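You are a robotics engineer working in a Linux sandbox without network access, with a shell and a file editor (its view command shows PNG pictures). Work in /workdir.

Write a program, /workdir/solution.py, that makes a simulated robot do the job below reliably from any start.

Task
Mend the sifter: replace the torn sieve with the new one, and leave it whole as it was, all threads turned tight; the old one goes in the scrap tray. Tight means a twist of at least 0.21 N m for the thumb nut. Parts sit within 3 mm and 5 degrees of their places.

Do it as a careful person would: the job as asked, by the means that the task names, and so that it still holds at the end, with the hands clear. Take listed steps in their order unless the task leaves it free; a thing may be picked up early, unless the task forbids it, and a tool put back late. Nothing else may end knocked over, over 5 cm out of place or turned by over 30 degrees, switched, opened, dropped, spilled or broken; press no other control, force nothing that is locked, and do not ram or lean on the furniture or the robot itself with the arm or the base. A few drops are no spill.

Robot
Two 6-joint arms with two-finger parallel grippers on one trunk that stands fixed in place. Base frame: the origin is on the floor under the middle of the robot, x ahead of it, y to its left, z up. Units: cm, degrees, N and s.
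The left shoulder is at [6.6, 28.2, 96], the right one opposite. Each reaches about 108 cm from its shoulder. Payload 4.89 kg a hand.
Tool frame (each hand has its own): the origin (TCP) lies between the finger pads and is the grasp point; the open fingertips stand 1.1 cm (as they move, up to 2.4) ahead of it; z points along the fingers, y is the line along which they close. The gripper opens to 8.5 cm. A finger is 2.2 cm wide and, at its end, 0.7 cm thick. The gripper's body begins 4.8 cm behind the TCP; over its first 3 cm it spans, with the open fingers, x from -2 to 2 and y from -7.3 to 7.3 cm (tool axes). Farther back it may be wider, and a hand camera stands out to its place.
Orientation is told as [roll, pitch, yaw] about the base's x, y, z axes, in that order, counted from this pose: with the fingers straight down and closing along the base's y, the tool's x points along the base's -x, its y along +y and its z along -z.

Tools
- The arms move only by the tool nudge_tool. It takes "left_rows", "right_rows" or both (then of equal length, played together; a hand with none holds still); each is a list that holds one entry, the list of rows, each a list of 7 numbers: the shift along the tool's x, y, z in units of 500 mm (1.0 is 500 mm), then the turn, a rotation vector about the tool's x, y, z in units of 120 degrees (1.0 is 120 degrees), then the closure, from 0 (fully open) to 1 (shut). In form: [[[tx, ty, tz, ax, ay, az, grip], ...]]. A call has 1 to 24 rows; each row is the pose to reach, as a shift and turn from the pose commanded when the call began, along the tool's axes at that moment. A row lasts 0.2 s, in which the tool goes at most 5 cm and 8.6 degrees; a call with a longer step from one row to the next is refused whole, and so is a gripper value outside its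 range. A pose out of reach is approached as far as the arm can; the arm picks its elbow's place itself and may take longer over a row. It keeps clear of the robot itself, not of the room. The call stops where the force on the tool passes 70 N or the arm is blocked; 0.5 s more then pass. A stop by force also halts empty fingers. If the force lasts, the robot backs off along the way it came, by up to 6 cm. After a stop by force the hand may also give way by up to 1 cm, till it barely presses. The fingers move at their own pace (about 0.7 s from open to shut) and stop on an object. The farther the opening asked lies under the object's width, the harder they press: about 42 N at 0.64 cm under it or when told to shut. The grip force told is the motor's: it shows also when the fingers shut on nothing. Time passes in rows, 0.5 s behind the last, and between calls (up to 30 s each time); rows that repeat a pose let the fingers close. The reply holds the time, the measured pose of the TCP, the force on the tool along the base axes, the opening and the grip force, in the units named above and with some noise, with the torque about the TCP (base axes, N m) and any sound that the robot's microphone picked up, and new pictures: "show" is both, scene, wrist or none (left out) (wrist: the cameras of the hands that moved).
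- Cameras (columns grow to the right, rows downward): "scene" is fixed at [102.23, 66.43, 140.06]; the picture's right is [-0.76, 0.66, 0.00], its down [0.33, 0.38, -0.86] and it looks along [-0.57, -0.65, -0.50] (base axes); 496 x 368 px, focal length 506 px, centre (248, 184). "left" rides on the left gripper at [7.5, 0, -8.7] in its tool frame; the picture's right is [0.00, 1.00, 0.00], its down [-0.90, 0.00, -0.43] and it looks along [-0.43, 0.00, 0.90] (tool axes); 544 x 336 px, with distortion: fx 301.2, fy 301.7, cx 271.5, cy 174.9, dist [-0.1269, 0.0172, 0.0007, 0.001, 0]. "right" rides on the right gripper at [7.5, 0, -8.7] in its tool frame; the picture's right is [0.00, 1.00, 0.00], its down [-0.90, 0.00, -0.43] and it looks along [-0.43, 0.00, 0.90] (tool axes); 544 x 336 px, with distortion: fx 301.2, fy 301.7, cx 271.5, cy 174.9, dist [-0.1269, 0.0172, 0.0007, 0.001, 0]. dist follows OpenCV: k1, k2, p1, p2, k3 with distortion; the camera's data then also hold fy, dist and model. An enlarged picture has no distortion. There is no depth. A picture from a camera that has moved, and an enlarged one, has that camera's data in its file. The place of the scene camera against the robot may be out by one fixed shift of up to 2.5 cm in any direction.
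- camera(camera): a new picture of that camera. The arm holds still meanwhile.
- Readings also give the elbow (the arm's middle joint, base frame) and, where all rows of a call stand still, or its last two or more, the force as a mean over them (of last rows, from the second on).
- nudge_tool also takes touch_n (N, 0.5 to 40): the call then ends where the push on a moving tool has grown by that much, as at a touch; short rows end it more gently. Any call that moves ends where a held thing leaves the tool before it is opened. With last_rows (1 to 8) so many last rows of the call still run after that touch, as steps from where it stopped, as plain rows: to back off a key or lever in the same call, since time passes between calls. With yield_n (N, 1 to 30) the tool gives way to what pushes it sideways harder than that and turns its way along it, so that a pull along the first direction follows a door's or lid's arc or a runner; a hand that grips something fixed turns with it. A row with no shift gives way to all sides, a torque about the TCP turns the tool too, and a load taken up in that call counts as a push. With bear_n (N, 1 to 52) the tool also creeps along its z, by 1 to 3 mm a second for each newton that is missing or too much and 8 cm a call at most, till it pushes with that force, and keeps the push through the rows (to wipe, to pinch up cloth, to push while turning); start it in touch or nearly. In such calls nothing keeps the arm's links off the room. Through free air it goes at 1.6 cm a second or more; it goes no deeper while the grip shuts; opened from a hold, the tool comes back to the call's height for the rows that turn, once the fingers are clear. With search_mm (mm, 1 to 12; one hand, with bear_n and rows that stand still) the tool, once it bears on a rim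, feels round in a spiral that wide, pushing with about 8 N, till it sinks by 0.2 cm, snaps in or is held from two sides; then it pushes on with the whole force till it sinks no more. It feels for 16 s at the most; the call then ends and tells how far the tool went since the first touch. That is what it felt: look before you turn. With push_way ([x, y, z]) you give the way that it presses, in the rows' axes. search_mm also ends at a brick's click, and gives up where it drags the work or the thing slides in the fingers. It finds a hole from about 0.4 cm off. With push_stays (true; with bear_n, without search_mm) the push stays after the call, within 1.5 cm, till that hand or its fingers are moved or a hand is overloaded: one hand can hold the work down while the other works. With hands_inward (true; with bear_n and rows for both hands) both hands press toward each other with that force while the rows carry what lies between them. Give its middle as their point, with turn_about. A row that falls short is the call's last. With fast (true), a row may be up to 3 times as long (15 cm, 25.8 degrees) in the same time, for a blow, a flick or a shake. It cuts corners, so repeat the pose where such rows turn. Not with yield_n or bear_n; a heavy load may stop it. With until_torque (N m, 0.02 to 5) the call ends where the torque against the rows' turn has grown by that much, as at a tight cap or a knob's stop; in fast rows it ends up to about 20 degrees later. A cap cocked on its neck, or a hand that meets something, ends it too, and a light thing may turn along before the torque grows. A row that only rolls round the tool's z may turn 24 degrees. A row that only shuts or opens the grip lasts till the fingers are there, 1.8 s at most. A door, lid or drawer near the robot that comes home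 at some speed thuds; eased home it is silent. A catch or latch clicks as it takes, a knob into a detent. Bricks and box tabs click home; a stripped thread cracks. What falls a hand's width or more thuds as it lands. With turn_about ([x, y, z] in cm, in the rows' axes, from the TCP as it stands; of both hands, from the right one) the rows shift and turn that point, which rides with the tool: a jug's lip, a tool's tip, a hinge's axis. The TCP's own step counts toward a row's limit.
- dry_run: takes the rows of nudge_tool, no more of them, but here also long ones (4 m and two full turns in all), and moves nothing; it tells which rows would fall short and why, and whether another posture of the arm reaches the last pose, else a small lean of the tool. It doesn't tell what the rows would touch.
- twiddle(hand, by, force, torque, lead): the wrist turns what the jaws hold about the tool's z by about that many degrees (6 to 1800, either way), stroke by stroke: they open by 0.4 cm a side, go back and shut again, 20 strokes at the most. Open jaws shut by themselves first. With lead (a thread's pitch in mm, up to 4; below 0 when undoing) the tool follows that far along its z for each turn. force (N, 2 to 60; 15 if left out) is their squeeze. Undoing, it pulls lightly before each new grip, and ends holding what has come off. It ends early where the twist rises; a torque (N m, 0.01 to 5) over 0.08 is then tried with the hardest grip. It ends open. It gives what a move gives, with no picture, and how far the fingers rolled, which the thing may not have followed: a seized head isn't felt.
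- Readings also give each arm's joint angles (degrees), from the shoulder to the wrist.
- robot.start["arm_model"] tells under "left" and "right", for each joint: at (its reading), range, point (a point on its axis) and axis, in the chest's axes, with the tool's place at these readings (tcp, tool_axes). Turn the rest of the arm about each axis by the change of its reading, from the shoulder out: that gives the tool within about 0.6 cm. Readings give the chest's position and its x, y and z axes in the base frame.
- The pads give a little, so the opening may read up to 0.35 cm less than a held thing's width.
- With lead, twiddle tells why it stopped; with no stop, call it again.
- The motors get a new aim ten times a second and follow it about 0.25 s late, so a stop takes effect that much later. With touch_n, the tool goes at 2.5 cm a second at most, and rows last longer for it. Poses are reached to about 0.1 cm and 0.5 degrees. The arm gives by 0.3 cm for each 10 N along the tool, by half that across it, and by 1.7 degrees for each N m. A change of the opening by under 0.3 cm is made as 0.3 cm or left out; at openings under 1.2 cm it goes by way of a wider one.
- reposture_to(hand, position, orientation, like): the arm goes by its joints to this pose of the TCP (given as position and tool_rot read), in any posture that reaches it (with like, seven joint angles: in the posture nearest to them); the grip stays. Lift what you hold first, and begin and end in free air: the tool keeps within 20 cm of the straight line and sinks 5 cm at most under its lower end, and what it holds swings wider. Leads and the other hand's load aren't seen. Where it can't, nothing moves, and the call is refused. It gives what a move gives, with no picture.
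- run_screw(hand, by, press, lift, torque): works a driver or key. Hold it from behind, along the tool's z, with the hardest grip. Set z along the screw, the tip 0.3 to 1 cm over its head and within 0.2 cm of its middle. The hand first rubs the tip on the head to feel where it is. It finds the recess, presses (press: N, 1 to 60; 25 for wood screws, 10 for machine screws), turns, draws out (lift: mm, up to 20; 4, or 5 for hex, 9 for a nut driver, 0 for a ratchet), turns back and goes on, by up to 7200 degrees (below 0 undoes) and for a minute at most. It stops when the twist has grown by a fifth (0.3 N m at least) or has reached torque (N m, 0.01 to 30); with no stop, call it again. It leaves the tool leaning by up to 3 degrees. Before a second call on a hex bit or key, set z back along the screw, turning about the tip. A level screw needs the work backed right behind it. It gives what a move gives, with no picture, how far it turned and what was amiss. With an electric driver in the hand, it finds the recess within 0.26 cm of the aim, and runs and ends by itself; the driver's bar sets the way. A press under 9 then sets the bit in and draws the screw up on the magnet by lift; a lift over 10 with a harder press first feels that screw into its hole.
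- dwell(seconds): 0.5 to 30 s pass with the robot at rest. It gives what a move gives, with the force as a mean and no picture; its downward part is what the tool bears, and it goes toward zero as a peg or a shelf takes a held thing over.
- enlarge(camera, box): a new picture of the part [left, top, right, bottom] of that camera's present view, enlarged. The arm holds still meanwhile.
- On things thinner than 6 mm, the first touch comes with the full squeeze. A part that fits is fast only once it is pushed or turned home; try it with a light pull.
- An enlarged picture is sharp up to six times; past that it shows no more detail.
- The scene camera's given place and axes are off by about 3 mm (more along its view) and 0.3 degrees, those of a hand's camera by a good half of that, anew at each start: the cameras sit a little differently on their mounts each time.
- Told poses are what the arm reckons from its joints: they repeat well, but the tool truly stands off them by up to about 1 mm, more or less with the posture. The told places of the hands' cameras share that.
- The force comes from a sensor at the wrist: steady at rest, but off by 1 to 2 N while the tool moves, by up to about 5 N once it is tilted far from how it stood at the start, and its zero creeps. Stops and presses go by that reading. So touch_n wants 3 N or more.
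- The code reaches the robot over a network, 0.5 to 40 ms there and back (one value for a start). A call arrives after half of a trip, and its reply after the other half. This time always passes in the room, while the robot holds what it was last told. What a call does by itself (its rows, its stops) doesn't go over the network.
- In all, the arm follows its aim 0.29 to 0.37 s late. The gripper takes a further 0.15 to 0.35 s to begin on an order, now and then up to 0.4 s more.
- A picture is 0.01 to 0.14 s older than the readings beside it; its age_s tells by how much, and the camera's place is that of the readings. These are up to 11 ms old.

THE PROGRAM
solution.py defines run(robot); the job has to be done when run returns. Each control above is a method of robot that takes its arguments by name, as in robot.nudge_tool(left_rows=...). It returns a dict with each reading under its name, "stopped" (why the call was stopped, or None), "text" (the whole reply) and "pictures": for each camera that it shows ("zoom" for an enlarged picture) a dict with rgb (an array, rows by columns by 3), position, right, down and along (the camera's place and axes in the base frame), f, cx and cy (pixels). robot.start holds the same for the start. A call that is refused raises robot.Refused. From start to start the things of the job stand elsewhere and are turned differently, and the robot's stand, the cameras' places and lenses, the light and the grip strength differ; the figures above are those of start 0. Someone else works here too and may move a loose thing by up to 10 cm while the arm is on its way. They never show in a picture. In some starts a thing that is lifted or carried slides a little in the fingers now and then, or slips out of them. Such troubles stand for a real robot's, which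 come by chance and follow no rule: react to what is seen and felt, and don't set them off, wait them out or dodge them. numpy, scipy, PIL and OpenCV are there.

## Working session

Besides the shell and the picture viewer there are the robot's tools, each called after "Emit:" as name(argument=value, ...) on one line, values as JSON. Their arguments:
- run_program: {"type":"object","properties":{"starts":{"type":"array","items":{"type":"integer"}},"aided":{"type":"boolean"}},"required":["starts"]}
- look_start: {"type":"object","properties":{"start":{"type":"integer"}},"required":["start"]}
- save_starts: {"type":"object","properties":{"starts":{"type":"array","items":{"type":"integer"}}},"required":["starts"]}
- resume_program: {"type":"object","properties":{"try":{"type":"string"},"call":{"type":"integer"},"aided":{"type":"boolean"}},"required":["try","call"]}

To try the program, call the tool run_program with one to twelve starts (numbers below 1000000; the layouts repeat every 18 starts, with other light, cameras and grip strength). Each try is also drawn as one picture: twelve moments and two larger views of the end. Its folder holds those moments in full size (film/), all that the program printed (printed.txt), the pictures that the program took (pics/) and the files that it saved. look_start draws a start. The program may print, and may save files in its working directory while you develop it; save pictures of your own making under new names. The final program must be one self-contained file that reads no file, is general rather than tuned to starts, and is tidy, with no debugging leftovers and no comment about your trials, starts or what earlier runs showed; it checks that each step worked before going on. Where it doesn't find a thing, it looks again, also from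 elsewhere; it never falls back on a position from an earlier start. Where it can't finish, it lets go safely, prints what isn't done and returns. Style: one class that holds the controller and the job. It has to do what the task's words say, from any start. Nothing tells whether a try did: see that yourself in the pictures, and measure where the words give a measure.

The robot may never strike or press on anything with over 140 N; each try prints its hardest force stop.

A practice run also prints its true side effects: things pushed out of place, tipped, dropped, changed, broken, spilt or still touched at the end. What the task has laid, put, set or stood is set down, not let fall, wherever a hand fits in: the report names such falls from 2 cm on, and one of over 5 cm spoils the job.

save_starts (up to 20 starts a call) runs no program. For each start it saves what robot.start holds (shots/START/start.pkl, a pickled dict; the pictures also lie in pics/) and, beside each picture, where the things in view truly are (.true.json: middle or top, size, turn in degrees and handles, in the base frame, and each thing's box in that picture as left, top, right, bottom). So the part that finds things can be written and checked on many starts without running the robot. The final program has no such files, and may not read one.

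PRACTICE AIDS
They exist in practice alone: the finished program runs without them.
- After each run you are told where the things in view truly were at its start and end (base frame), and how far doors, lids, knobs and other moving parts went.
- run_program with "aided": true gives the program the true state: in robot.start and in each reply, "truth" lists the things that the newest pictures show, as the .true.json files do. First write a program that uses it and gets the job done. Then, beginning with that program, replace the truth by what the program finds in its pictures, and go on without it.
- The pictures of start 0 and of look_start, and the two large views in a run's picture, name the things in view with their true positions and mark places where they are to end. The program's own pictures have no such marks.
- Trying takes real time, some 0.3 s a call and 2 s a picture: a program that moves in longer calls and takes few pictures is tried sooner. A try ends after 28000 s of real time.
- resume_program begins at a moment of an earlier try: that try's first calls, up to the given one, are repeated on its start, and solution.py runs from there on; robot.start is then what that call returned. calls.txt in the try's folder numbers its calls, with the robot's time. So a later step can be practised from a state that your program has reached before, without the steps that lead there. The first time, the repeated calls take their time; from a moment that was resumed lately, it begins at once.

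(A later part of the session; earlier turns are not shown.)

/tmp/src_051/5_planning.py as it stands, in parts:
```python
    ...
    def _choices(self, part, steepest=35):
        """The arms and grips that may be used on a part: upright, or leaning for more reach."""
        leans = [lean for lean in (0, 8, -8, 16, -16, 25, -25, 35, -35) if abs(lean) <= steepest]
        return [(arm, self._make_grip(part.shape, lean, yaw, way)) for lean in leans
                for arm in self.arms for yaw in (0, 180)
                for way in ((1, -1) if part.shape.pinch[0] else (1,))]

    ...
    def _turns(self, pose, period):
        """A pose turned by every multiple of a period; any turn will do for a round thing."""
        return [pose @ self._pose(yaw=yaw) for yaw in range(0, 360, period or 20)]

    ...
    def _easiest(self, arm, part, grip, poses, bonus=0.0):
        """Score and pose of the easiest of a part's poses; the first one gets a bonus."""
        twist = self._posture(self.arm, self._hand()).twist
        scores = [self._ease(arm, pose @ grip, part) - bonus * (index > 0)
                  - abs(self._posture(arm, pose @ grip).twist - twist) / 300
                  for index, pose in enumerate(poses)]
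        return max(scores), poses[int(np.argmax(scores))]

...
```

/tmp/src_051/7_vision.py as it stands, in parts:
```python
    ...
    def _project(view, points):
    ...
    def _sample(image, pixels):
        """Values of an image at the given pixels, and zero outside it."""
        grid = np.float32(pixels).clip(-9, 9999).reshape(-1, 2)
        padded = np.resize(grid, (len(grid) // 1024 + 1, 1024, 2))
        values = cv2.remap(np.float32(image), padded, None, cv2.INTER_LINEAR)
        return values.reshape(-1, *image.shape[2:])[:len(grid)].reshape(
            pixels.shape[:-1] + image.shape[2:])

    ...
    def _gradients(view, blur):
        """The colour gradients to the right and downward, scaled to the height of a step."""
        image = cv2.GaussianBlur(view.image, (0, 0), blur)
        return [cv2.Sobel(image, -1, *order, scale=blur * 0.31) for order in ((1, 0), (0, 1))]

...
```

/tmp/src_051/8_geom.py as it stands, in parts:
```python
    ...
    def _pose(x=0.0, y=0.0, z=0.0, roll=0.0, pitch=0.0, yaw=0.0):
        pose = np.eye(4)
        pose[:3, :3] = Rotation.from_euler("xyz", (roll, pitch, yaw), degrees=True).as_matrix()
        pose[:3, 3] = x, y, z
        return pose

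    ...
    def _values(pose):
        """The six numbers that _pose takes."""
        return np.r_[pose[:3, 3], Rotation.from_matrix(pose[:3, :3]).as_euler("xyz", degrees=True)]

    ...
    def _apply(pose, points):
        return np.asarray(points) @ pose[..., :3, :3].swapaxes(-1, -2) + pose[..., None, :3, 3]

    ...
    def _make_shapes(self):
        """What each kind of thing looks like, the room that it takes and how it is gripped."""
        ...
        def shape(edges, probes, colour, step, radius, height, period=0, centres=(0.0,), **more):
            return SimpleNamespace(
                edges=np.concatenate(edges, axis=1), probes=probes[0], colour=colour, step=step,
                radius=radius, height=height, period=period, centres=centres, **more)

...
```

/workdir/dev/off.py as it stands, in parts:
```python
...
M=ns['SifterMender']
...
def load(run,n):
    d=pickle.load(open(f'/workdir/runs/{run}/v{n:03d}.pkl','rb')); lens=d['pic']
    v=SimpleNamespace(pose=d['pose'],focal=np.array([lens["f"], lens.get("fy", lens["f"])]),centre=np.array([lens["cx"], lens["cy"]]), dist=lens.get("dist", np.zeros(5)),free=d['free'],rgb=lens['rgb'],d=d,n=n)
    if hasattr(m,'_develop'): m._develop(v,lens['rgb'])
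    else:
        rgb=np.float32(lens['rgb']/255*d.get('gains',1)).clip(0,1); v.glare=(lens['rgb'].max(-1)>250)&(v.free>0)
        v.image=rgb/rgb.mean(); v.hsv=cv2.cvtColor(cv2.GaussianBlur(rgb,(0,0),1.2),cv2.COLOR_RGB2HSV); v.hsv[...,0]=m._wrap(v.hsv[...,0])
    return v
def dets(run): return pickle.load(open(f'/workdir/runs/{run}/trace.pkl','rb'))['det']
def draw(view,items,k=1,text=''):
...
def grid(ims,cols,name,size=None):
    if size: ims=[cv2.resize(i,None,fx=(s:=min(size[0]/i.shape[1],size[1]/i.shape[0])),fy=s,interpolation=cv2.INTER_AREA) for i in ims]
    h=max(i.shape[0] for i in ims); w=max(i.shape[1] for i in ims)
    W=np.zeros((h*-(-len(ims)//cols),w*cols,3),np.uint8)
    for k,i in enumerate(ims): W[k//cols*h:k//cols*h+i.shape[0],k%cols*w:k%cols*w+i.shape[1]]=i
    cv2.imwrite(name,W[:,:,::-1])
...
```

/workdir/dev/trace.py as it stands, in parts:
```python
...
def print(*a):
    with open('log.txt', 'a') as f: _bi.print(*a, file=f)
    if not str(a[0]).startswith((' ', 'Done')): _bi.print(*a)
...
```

View /workdir/pics/a1.png

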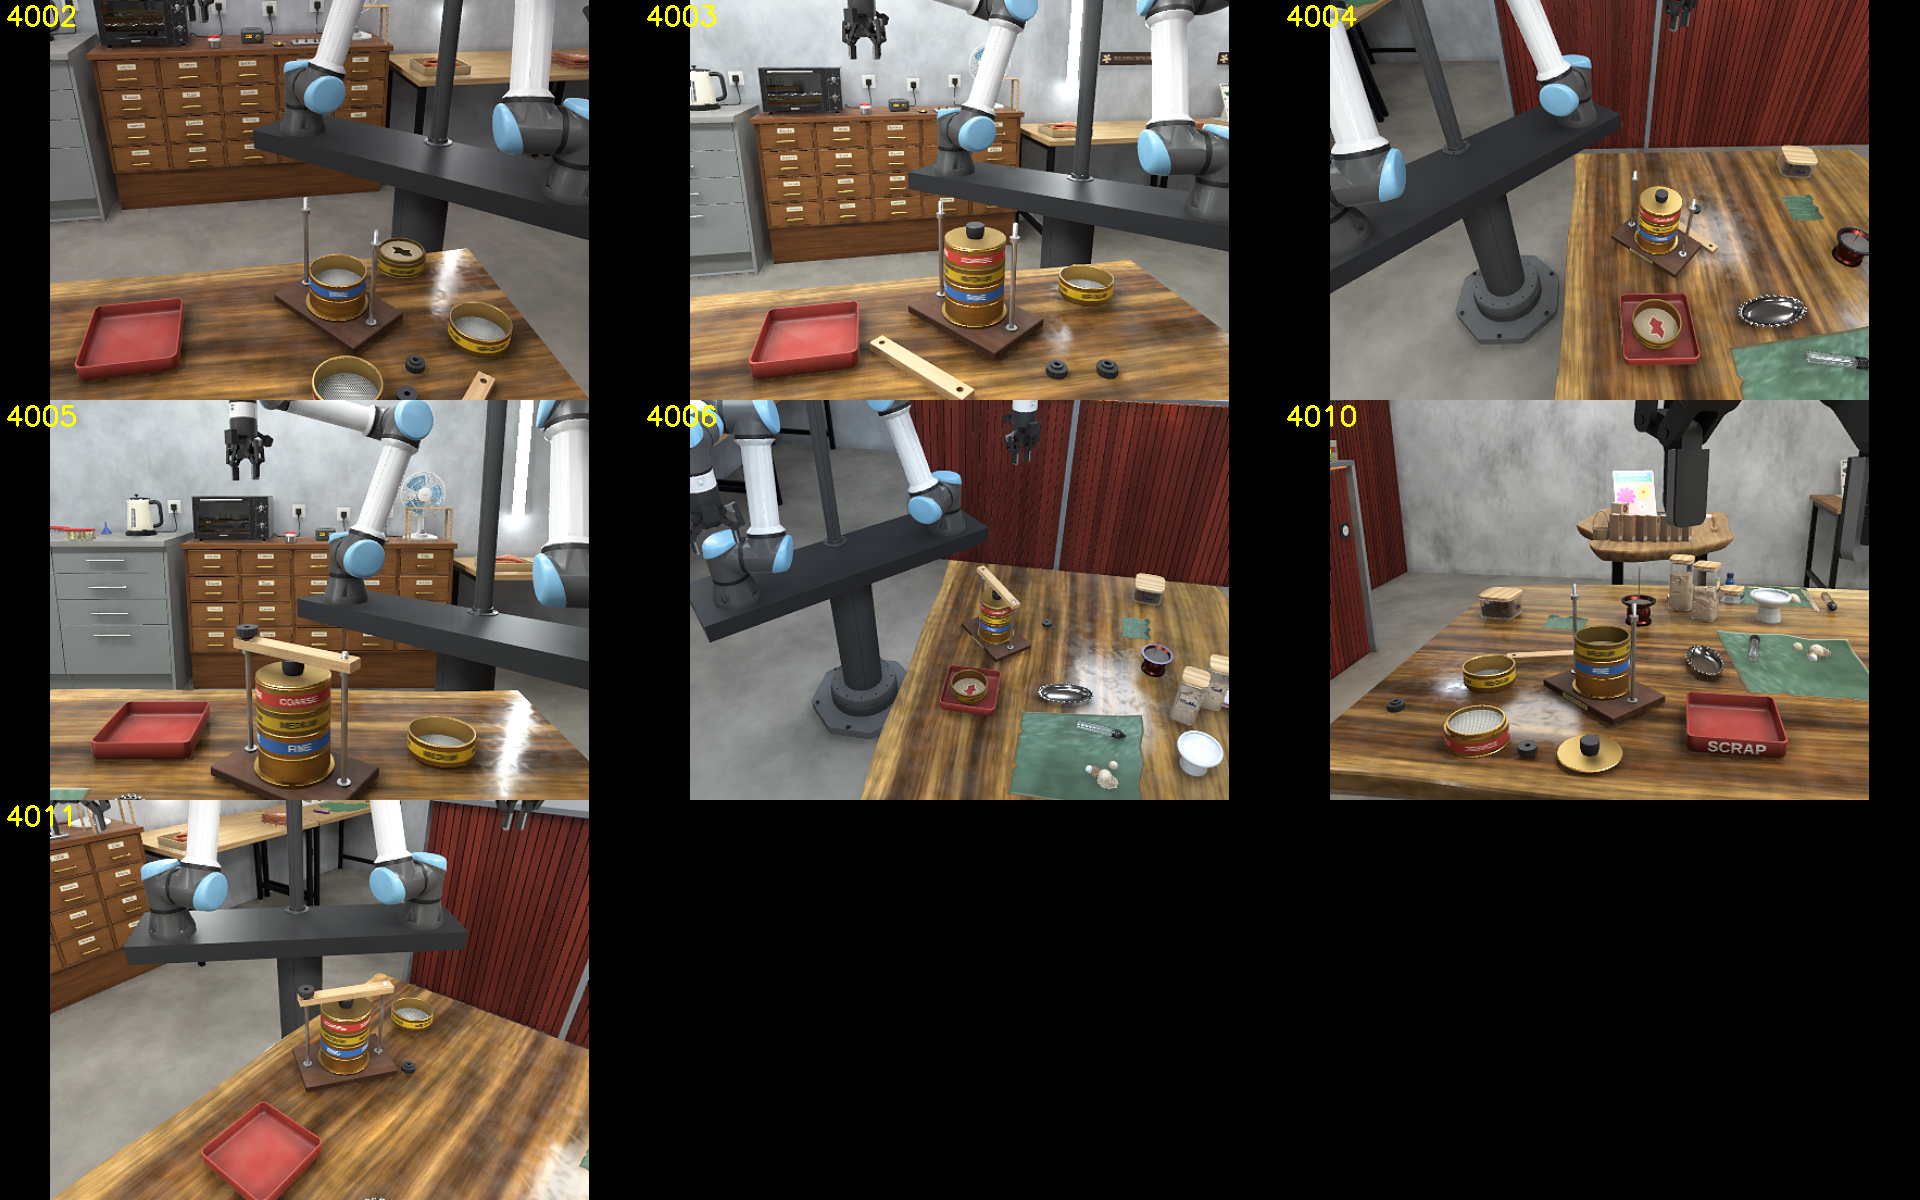

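```bash
cd /workdir; cat > dev/st.py <<'E'
from off import *
import math
from numpy.linalg import inv,norm
def restore(run,before=10**9):
    cks=sorted(int(os.path.basename(f)[2:-4]) for f in glob.glob(f'/workdir/runs/{run}/ck*.pkl'))
    k=[c for c in cks if c<=before][-1]
    m=M.__new__(M); vars(m).update(pickle.load(open(f'/workdir/runs/{run}/ck{k}.pkl','rb')))
    old,m.shapes=m.shapes,m._make_shapes()
    for t in m.things:
        key=[k for k,v in old.items() if v is t.shape][0]; t.shape=m.shapes[key]
        t.lies=[m.shapes[[k for k,v in old.items() if v is l][0]] for l in t.lies]
    return m
E
cat > /tmp/ng.py <<'E'
import sys; sys.path.insert(0,'/workdir/dev')
from st import *
for run,name,sh,p in (('051_start4005',0,'nut',(86.4,33.15,77.6,0,0,0)),('051_start4011',0,'upturned nut',(74.97,18.97,77.6,0,0,0)),('051_start4003',2,'bar',(97,13.1,77.4,0,0,82)),('051_start4004',2,'bar',(67.9,23.5,77.4,0,0,-3))):
    m=restore(run); part=m.things[name]; part.shape=m.shapes[sh]; part.pose=m._pose(*p); part.mounted=False
    print(run,'in stand frame',np.round(m._values(inv(m.stand)@part.pose),1),'spot',part.spot is not None and np.round(m._values(part.spot),1))
    ok=[(a.name,round(math.degrees(math.acos(min(1,g[2,2])))),round(m._easiest(a,part,g,m._turns(part.pose,part.shape.period))[0],1)) for a,g in m._choices(part)]
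    print('  ',[o for o in ok if o[2]>-99])
E
python /tmp/ng.py; grep -n "CK\|DROP\|FOUND\|Trying\|set_down\|confirm\|NOTE" runs/051_start4006/log.txt | awk '/put on the clamp/{f=1} f' | sed 's/ 0\.0 0\.0 / /g' | cut -c1-210 | head -24; python - <<'E'
import pickle
T=pickle.load(open('/workdir/runs/051_start4006/trace.pkl','rb'))['truth']; last=None
for c,t,tr in T:
    for x in tr:
        if x['name']=='clamp bar' and 'centre' in x:
            k=(x['centre'],x['tilt'])
            if k!=last and c>380: print(c,k,end='; ')
            last=k
print([x for x in T[0][2] if 'stand' in x['name']] or [x for c,t,tr in T for x in tr if 'stand' in x['name']][0])
E
```

```text
051_start4005 in stand frame [-12.9   2.9  77.6   0.    0.   78.6] spot [88.  38.  77.6  0.   0.   0. ]
   []
051_start4011 in stand frame [-13.    4.9  77.6   0.    0.   81. ] spot [68.  23.  77.6  0.   0.   0. ]
   []
051_start4003 in stand frame [  3.5 -15.8  77.4   0.    0.    2.2] spot [ 91.   36.   77.4   0.    0.  120. ]
   []
051_start4004 in stand frame [ 3.7  8.4 77.4  0.   0.  -6.1] spot [70.  34.  77.4  0.   0.  30. ]
   []
318:  CK 376 put on the clamp bar
330:   885.9 c397 set_down(<68.25 18.85 95.10|0.0 0.0 -4.1> 2.30) -> 0.18 <68.30 18.85 96.55|-0.0 -0.6 -4.1> F[0.0, -0.1, 1.1] T0.01 w2.59/19
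333:   889.9 c401 confirm(clamp bar <68.25 18.85 95.10|0.0 0.0 -4.1> 0.30) -> None 
335:  CK 401 screw the first nut tight
340:      c409 NOTE ['stopped in row 3 (left hand): the held thing left the tool; the commanded pose is now the measured one']
341:Trying again to screw the first nut tight: the first nut has slipped out of the fingers
365:  FOUND first nut nut on edge <83.14 30.25 78.98|0.0 0.0 -20.0> views 107-110 243s thumb(82.6 30.5 77.5 y70 t90) thumb(72.9 36.0 76.8 y83 t0)
373:  DROP first nut c427
374:      c428 NOTE ['heard: thud']
375:Trying again to screw the first nut tight: the first nut has slipped out of the fingers
391:  FOUND first nut upturned nut <59.49 21.94 79.31|-1.5 1.3 -0.4> views 113-114 180s thumb(59.6 22.1 78.6 y-130 t180) thumb(72.9 36.0 76.8 y83 t0)
399:  CK 444 turn the first nut over
403:  1072.4 c451 set_down(<57.00 33.00 78.98|0.0 0.0 40.0>) -> -0.10 <55.20 31.39 78.39|0.4 52.7 -138.8> F[0.7, 1.4, 0.2] T-0.17 w2.89/20
408:Trying again to turn the first nut over: the first nut is not seen in its place
424:  FOUND first nut nut <55.50 31.67 77.60|0.0 0.0 0.0> views 123-124 155s thumb(55.6 31.7 76.8 y87 t0) thumb(72.9 36.0 76.8 y83 t0)
433:  1147.5 c478 set_down(<57.00 33.00 77.60|0.0 0.0 0.0>) -> 0.00 <57.04 32.93 78.75|0.7 -0.2 -0.4> F[-0.3, -0.1, 1.0] T-0.01 w3.00/19
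436:  1152.3 c482 confirm(first nut <57.00 33.00 77.60|0.0 0.0 0.0> 1.50) -> None 
441:Trying again to screw the first nut tight: the first nut had to be turned over
466:Trying again to screw the first nut tight: the stand has moved
486:Trying again to screw the first nut tight: the stand has moved
506:Trying again to screw the first nut tight: the stand has moved
526:Trying again to screw the first nut tight: the stand has moved
528:      c601 NOTE ['stopped in row 7 (left hand): the held thing left the tool; the commanded pose is now the measured one']
529:Trying again to screw the first nut tight: the first nut has slipped out of the fingers
383 ([48.9, 21.0, 79.6], 0); 384 ([48.9, 21.0, 98.4], 0); 386 ([68.3, 18.9, 98.5], 0); 387 ([64.9, 27.1, 99.0], 0); 389 ([76.9, 26.3, 98.9], 0); 391 ([68.4, 18.8, 98.5], 0); 393 ([68.3, 18.9, 98.5], 1); 394 ([68.3, 18.9, 97.4], 1); 395 ([68.3, 18.9, 94.7], 1); 396 ([68.3, 18.9, 94.5], 1); 398 ([68.3, 18.9, 94.5], 0); 443 ([68.3, 18.7, 95.6], 8); 546 ([68.3, 18.7, 95.8], 6); 547 ([68.3, 18.7, 95.6], 8); 757 ([68.3, 18.8, 95.7], 8); [{'name': 'sifter stand', 'centre': [68.3, 19.0, 86.0], 'size': [20.0, 13.0, 20.0], 'yaw': -4.0, 'tilt': 0, 'foot_top_z': [76.0, 96.0]}]
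```

```bash
cd /workdir; cat > dev/fnd.py <<'E'
"""fnd.py run:n,n ... : logged views with all logged fits"""
from off import *
ims=[]
for a in sys.argv[1:]:
    run,sel=a.split(':'); D=dets(run)
    for n in map(int,sel.split(',')):
        v=load(run,n); it=[(m.shapes[sh],p,q,sh) for k,sh,near,reach,r in D if k==n for p,q in r]
        it=sorted(it,key=lambda t:-t[2])[:1 if v.focal[0]>320 else 5]
        print(n,[(t[3],np.round(m._values(t[1]),1).tolist(),round(float(t[2]),2)) for t in it[:3]])
        ims.append(draw(v,[t[:3] for t in it],1,f'{run[-4:]} {n}'))
grid(ims,3,'pics/a1.png',(560,380))
E
python dev/fnd.py 051_start4007:42,43,44,45,54,58,67,74,81; grep -h "FOUND second" runs/051_start4007/log.txt | tail -3 | cut -c1-170
```

```text
42 [('nut', [66.3, 14.2, 77.6, 0.0, 0.0, 0.0], 1.0), ('nut', [66.3, 14.2, 77.6, 0.0, 0.0, 0.0], 1.0), ('nut on edge', [52.4, 17.1, 78.1, -13.3, -3.9, 65.0], 0.75)]
43 [('nut on edge', [59.2, 7.3, 82.8, 1.4, -6.1, 113.4], 0.63)]
44 []
45 [('nut on edge', [52.0, 18.2, 79.0, 0.0, 0.0, 24.4], 0.98)]
54 [('nut on edge', [60.8, 1.8, 79.8, 29.7, -3.9, -179.8], 0.98)]
58 [('nut on edge', [57.3, 3.4, 79.0, 0.0, 0.0, -101.5], 0.94)]
67 [('nut', [53.6, 15.4, 77.6, 0.0, 0.0, -150.8], 0.87)]
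74 [('nut on edge', [52.6, 9.6, 81.6, 0.0, 0.0, -80.3], 1.0)]
81 [('nut on edge', [54.2, 15.9, 79.0, 0.0, 0.0, -66.2], 0.89)]
  FOUND second nut nut on edge <54.18 17.65 80.85|-24.1 11.1 -81.4> views 104-105 150s thumb(66.1 14.0 76.8 y-123 t0) thumb(80.4 -2.9 95.9 y41 t0)
  FOUND second nut nut on edge <51.45 18.67 77.20|-0.1 -4.4 63.8> views 110-111 116s thumb(66.1 14.0 76.8 y-123 t0) thumb(80.4 -2.9 95.9 y41 t0)
  FOUND second nut nut <80.28 -2.83 96.91|-0.6 1.0 -30.1> views 119-125 204s thumb(66.1 14.0 76.8 y-123 t0) thumb(80.4 -2.9 95.9 y41 t0)
```

View /workdir/pics/a1.png

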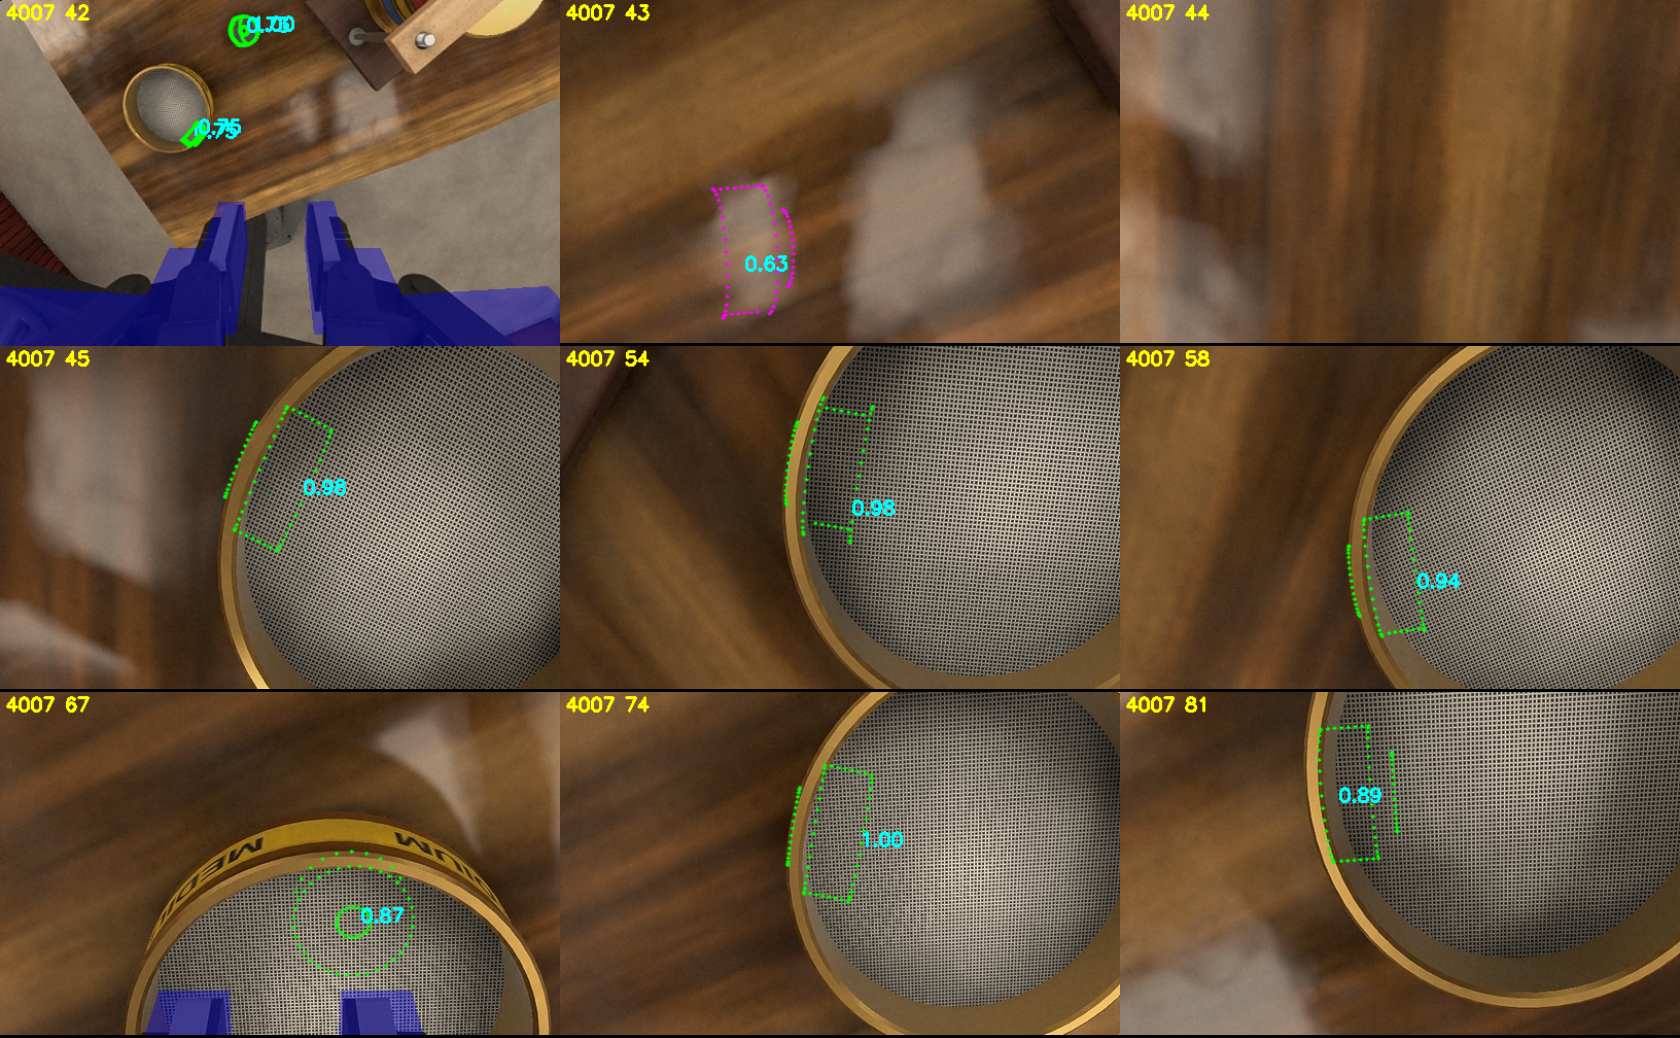

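```bash
cd /workdir; cat > /tmp/pl.py <<'E'
import sys; sys.path.insert(0,'/workdir/dev')
from off import *
T=[];F=[]
for d in sorted(glob.glob('/workdir/runs/0[345]*')):
    run=os.path.basename(d)
    try: D=dets(run)
    except Exception: continue
    for n,sh,near,reach,r in D:
        if 'nut' in sh and reach==2.0 and r and r[0][1]>=.76:
            v=load(run,n); s=m.shapes[sh]; p=r[0][0]
            gx,gy=m._gradients(v,0.8); busy=np.sqrt((gx**2+gy**2).mean(-1))
            b=np.median(m._sample(busy,m._project(v,m._apply(p,s.probes))))
            true=any(x['name']=='thumb nut' and 'centre' in x and np.linalg.norm(np.array(x['centre'][:2])-p[:2,3])<1.6 for x in v.d['truth'] or [])
            (T if true else F).append((round(float(b),3),run[:3]+run[9:],n,sh[:7],round(float(r[0][1]),2)))
print(len(T),sorted(T)[-8:]); print(len(F),[(f[0],f[1],f[2]) for f in sorted(F)[:22]], sorted(F)[-1])
E
python /tmp/pl.py
```

```text
173 [(0.089, '0514009', 159, 'upturne', 1.0), (0.089, '0514009', 160, 'upturne', 0.99), (0.09, '0483035', 55, 'upturne', 0.99), (0.092, '0514004', 122, 'upturne', 1.0), (0.104, '0514009', 159, 'upturne', 0.99), (0.111, '0514008', 132, 'upturne', 0.99), (0.113, '0514002', 34, 'upturne', 1.0), (0.138, '0514009', 63, 'upturne', 1.0)]
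25 [(0.012, '0514002', 48), (0.022, '0483035', 43), (0.049, '0514007', 88), (0.108, '0483035', 157), (0.14, '0514007', 105), (0.177, '0514007', 105), (0.2, '0514007', 81), (0.204, '0514007', 81), (0.221, '0514007', 81), (0.251, '0514007', 92), (0.282, '0514007', 58), (0.285, '0514007', 45), (0.309, '0514007', 54), (0.31, '0514007', 74), (0.313, '0514007', 101), (0.314, '0514007', 45), (0.323, '0514007', 67), (0.362, '0514007', 74), (0.365, '0514007', 58), (0.373, '0514007', 74), (0.378, '0514007', 111), (0.411, '0514007', 92)] (0.478, '0514007', 67, 'nut', 0.87)
```

```bash
cd /workdir; sed -i 's/m._apply(p,s.probes))))/m._apply(p,np.r_[s.probes*.7,s.probes*1.3]))))/' /tmp/pl.py; python /tmp/pl.py; python dev/fnd.py 051_start4002:48 048_start3035:43,157 051_start4007:88,105 051_start4010:55; grep -h "DROP\|FOUND" runs/051_start4002/log.txt | head -14 | sed 's/ 0\.0 0\.0 / /' | cut -c1-170
```

```text
173 [(0.04, '0514009', 46, 'nut on ', 0.94), (0.041, '0514009', 51, 'nut on ', 0.94), (0.041, '0514009', 53, 'nut on ', 0.89), (0.042, '0514009', 42, 'nut on ', 0.95), (0.042, '0514009', 48, 'nut on ', 0.95), (0.042, '0514009', 53, 'nut on ', 0.89), (0.044, '0514009', 57, 'nut on ', 0.91), (0.047, '0514009', 59, 'nut on ', 0.89)]
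25 [(0.011, '0514002', 48), (0.022, '0483035', 43), (0.049, '0483035', 157), (0.113, '0514007', 105), (0.119, '0514007', 88), (0.173, '0514007', 105), (0.222, '0514007', 81), (0.237, '0514007', 92), (0.246, '0514007', 101), (0.255, '0514007', 81), (0.259, '0514007', 54), (0.287, '0514007', 67), (0.289, '0514007', 81), (0.299, '0514007', 74), (0.311, '0514007', 58), (0.311, '0514007', 58), (0.321, '0514007', 74), (0.33, '0514007', 92), (0.343, '0514007', 74), (0.347, '0514007', 45), (0.352, '0514007', 74), (0.358, '0514007', 67)] (0.429, '0514007', 67, 'nut', 0.87)
48 [('nut', [86.2, 36.8, 77.6, 0.0, 0.0, 0.0], 1.0)]
43 [('nut on edge', [85.5, -2.7, 100.1, 7.6, -29.7, 64.1], 0.76)]
157 [('nut on edge', [80.9, 3.0, 78.9, 14.8, 11.8, 47.1], 0.78)]
88 [('nut on edge', [47.9, 18.1, 81.7, 24.9, -8.5, -154.2], 0.84)]
105 [('nut on edge', [54.2, 17.7, 80.8, -24.1, 11.1, -81.4], 0.95)]
55 [('sieve', [52.3, 10.5, 79.1, -3.5, 1.8, -0.2], 0.83)]
  DROP first nut c88
  FOUND first nut nut <79.08 32.56 77.60|0.0 0.0 0.0> views 20-21 156s thumb(75.9 24.9 95.9 y-100 t0) thumb(79.0 32.6 76.8 y-41 t0)
  DROP first nut c101
  FOUND first nut nut <79.34 32.43 77.60|0.0 0.0 -0.2> views 24-25 215s thumb(75.9 24.9 95.9 y-100 t0) thumb(79.2 32.5 76.8 y-42 t0)
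  DROP first nut c113
  FOUND first nut upturned nut <86.52 29.96 77.60|0.0 0.0 -1.6> views 28-29 194s thumb(75.9 24.9 95.9 y-100 t0) thumb(86.4 30.1 76.8 y172 t180)
  DROP first nut c130
  FOUND first nut upturned nut <79.11 35.00 77.60|0.0 0.0 0.0> views 33-34 239s thumb(75.9 24.9 95.9 y-100 t0) thumb(79.0 35.0 76.8 y176 t180)
  DROP second nut c216
  FOUND second nut nut <86.19 36.82 77.60|0.0 0.0 0.0> views 47-48 249s thumb(75.9 24.9 95.9 y-100 t0) thumb(79.0 35.1 76.8 y-165 t180)
  DROP torn sieve c306
  FOUND torn sieve torn sieve <54.82 19.72 77.30|-9.9 -13.0 -0.0> views 71-74 259s torn(74.5 17.1 86.1 y-100 t0)
  FOUND torn sieve torn sieve <54.83 19.97 77.60|-0.4 2.2 -0.1> views 77-78 156s torn(74.5 17.1 86.1 y-100 t0)
  FOUND torn sieve torn sieve <55.18 19.28 79.06|10.4 14.6 -4.1> views 79-135 876s torn(74.5 17.1 86.1 y-100 t0)
```

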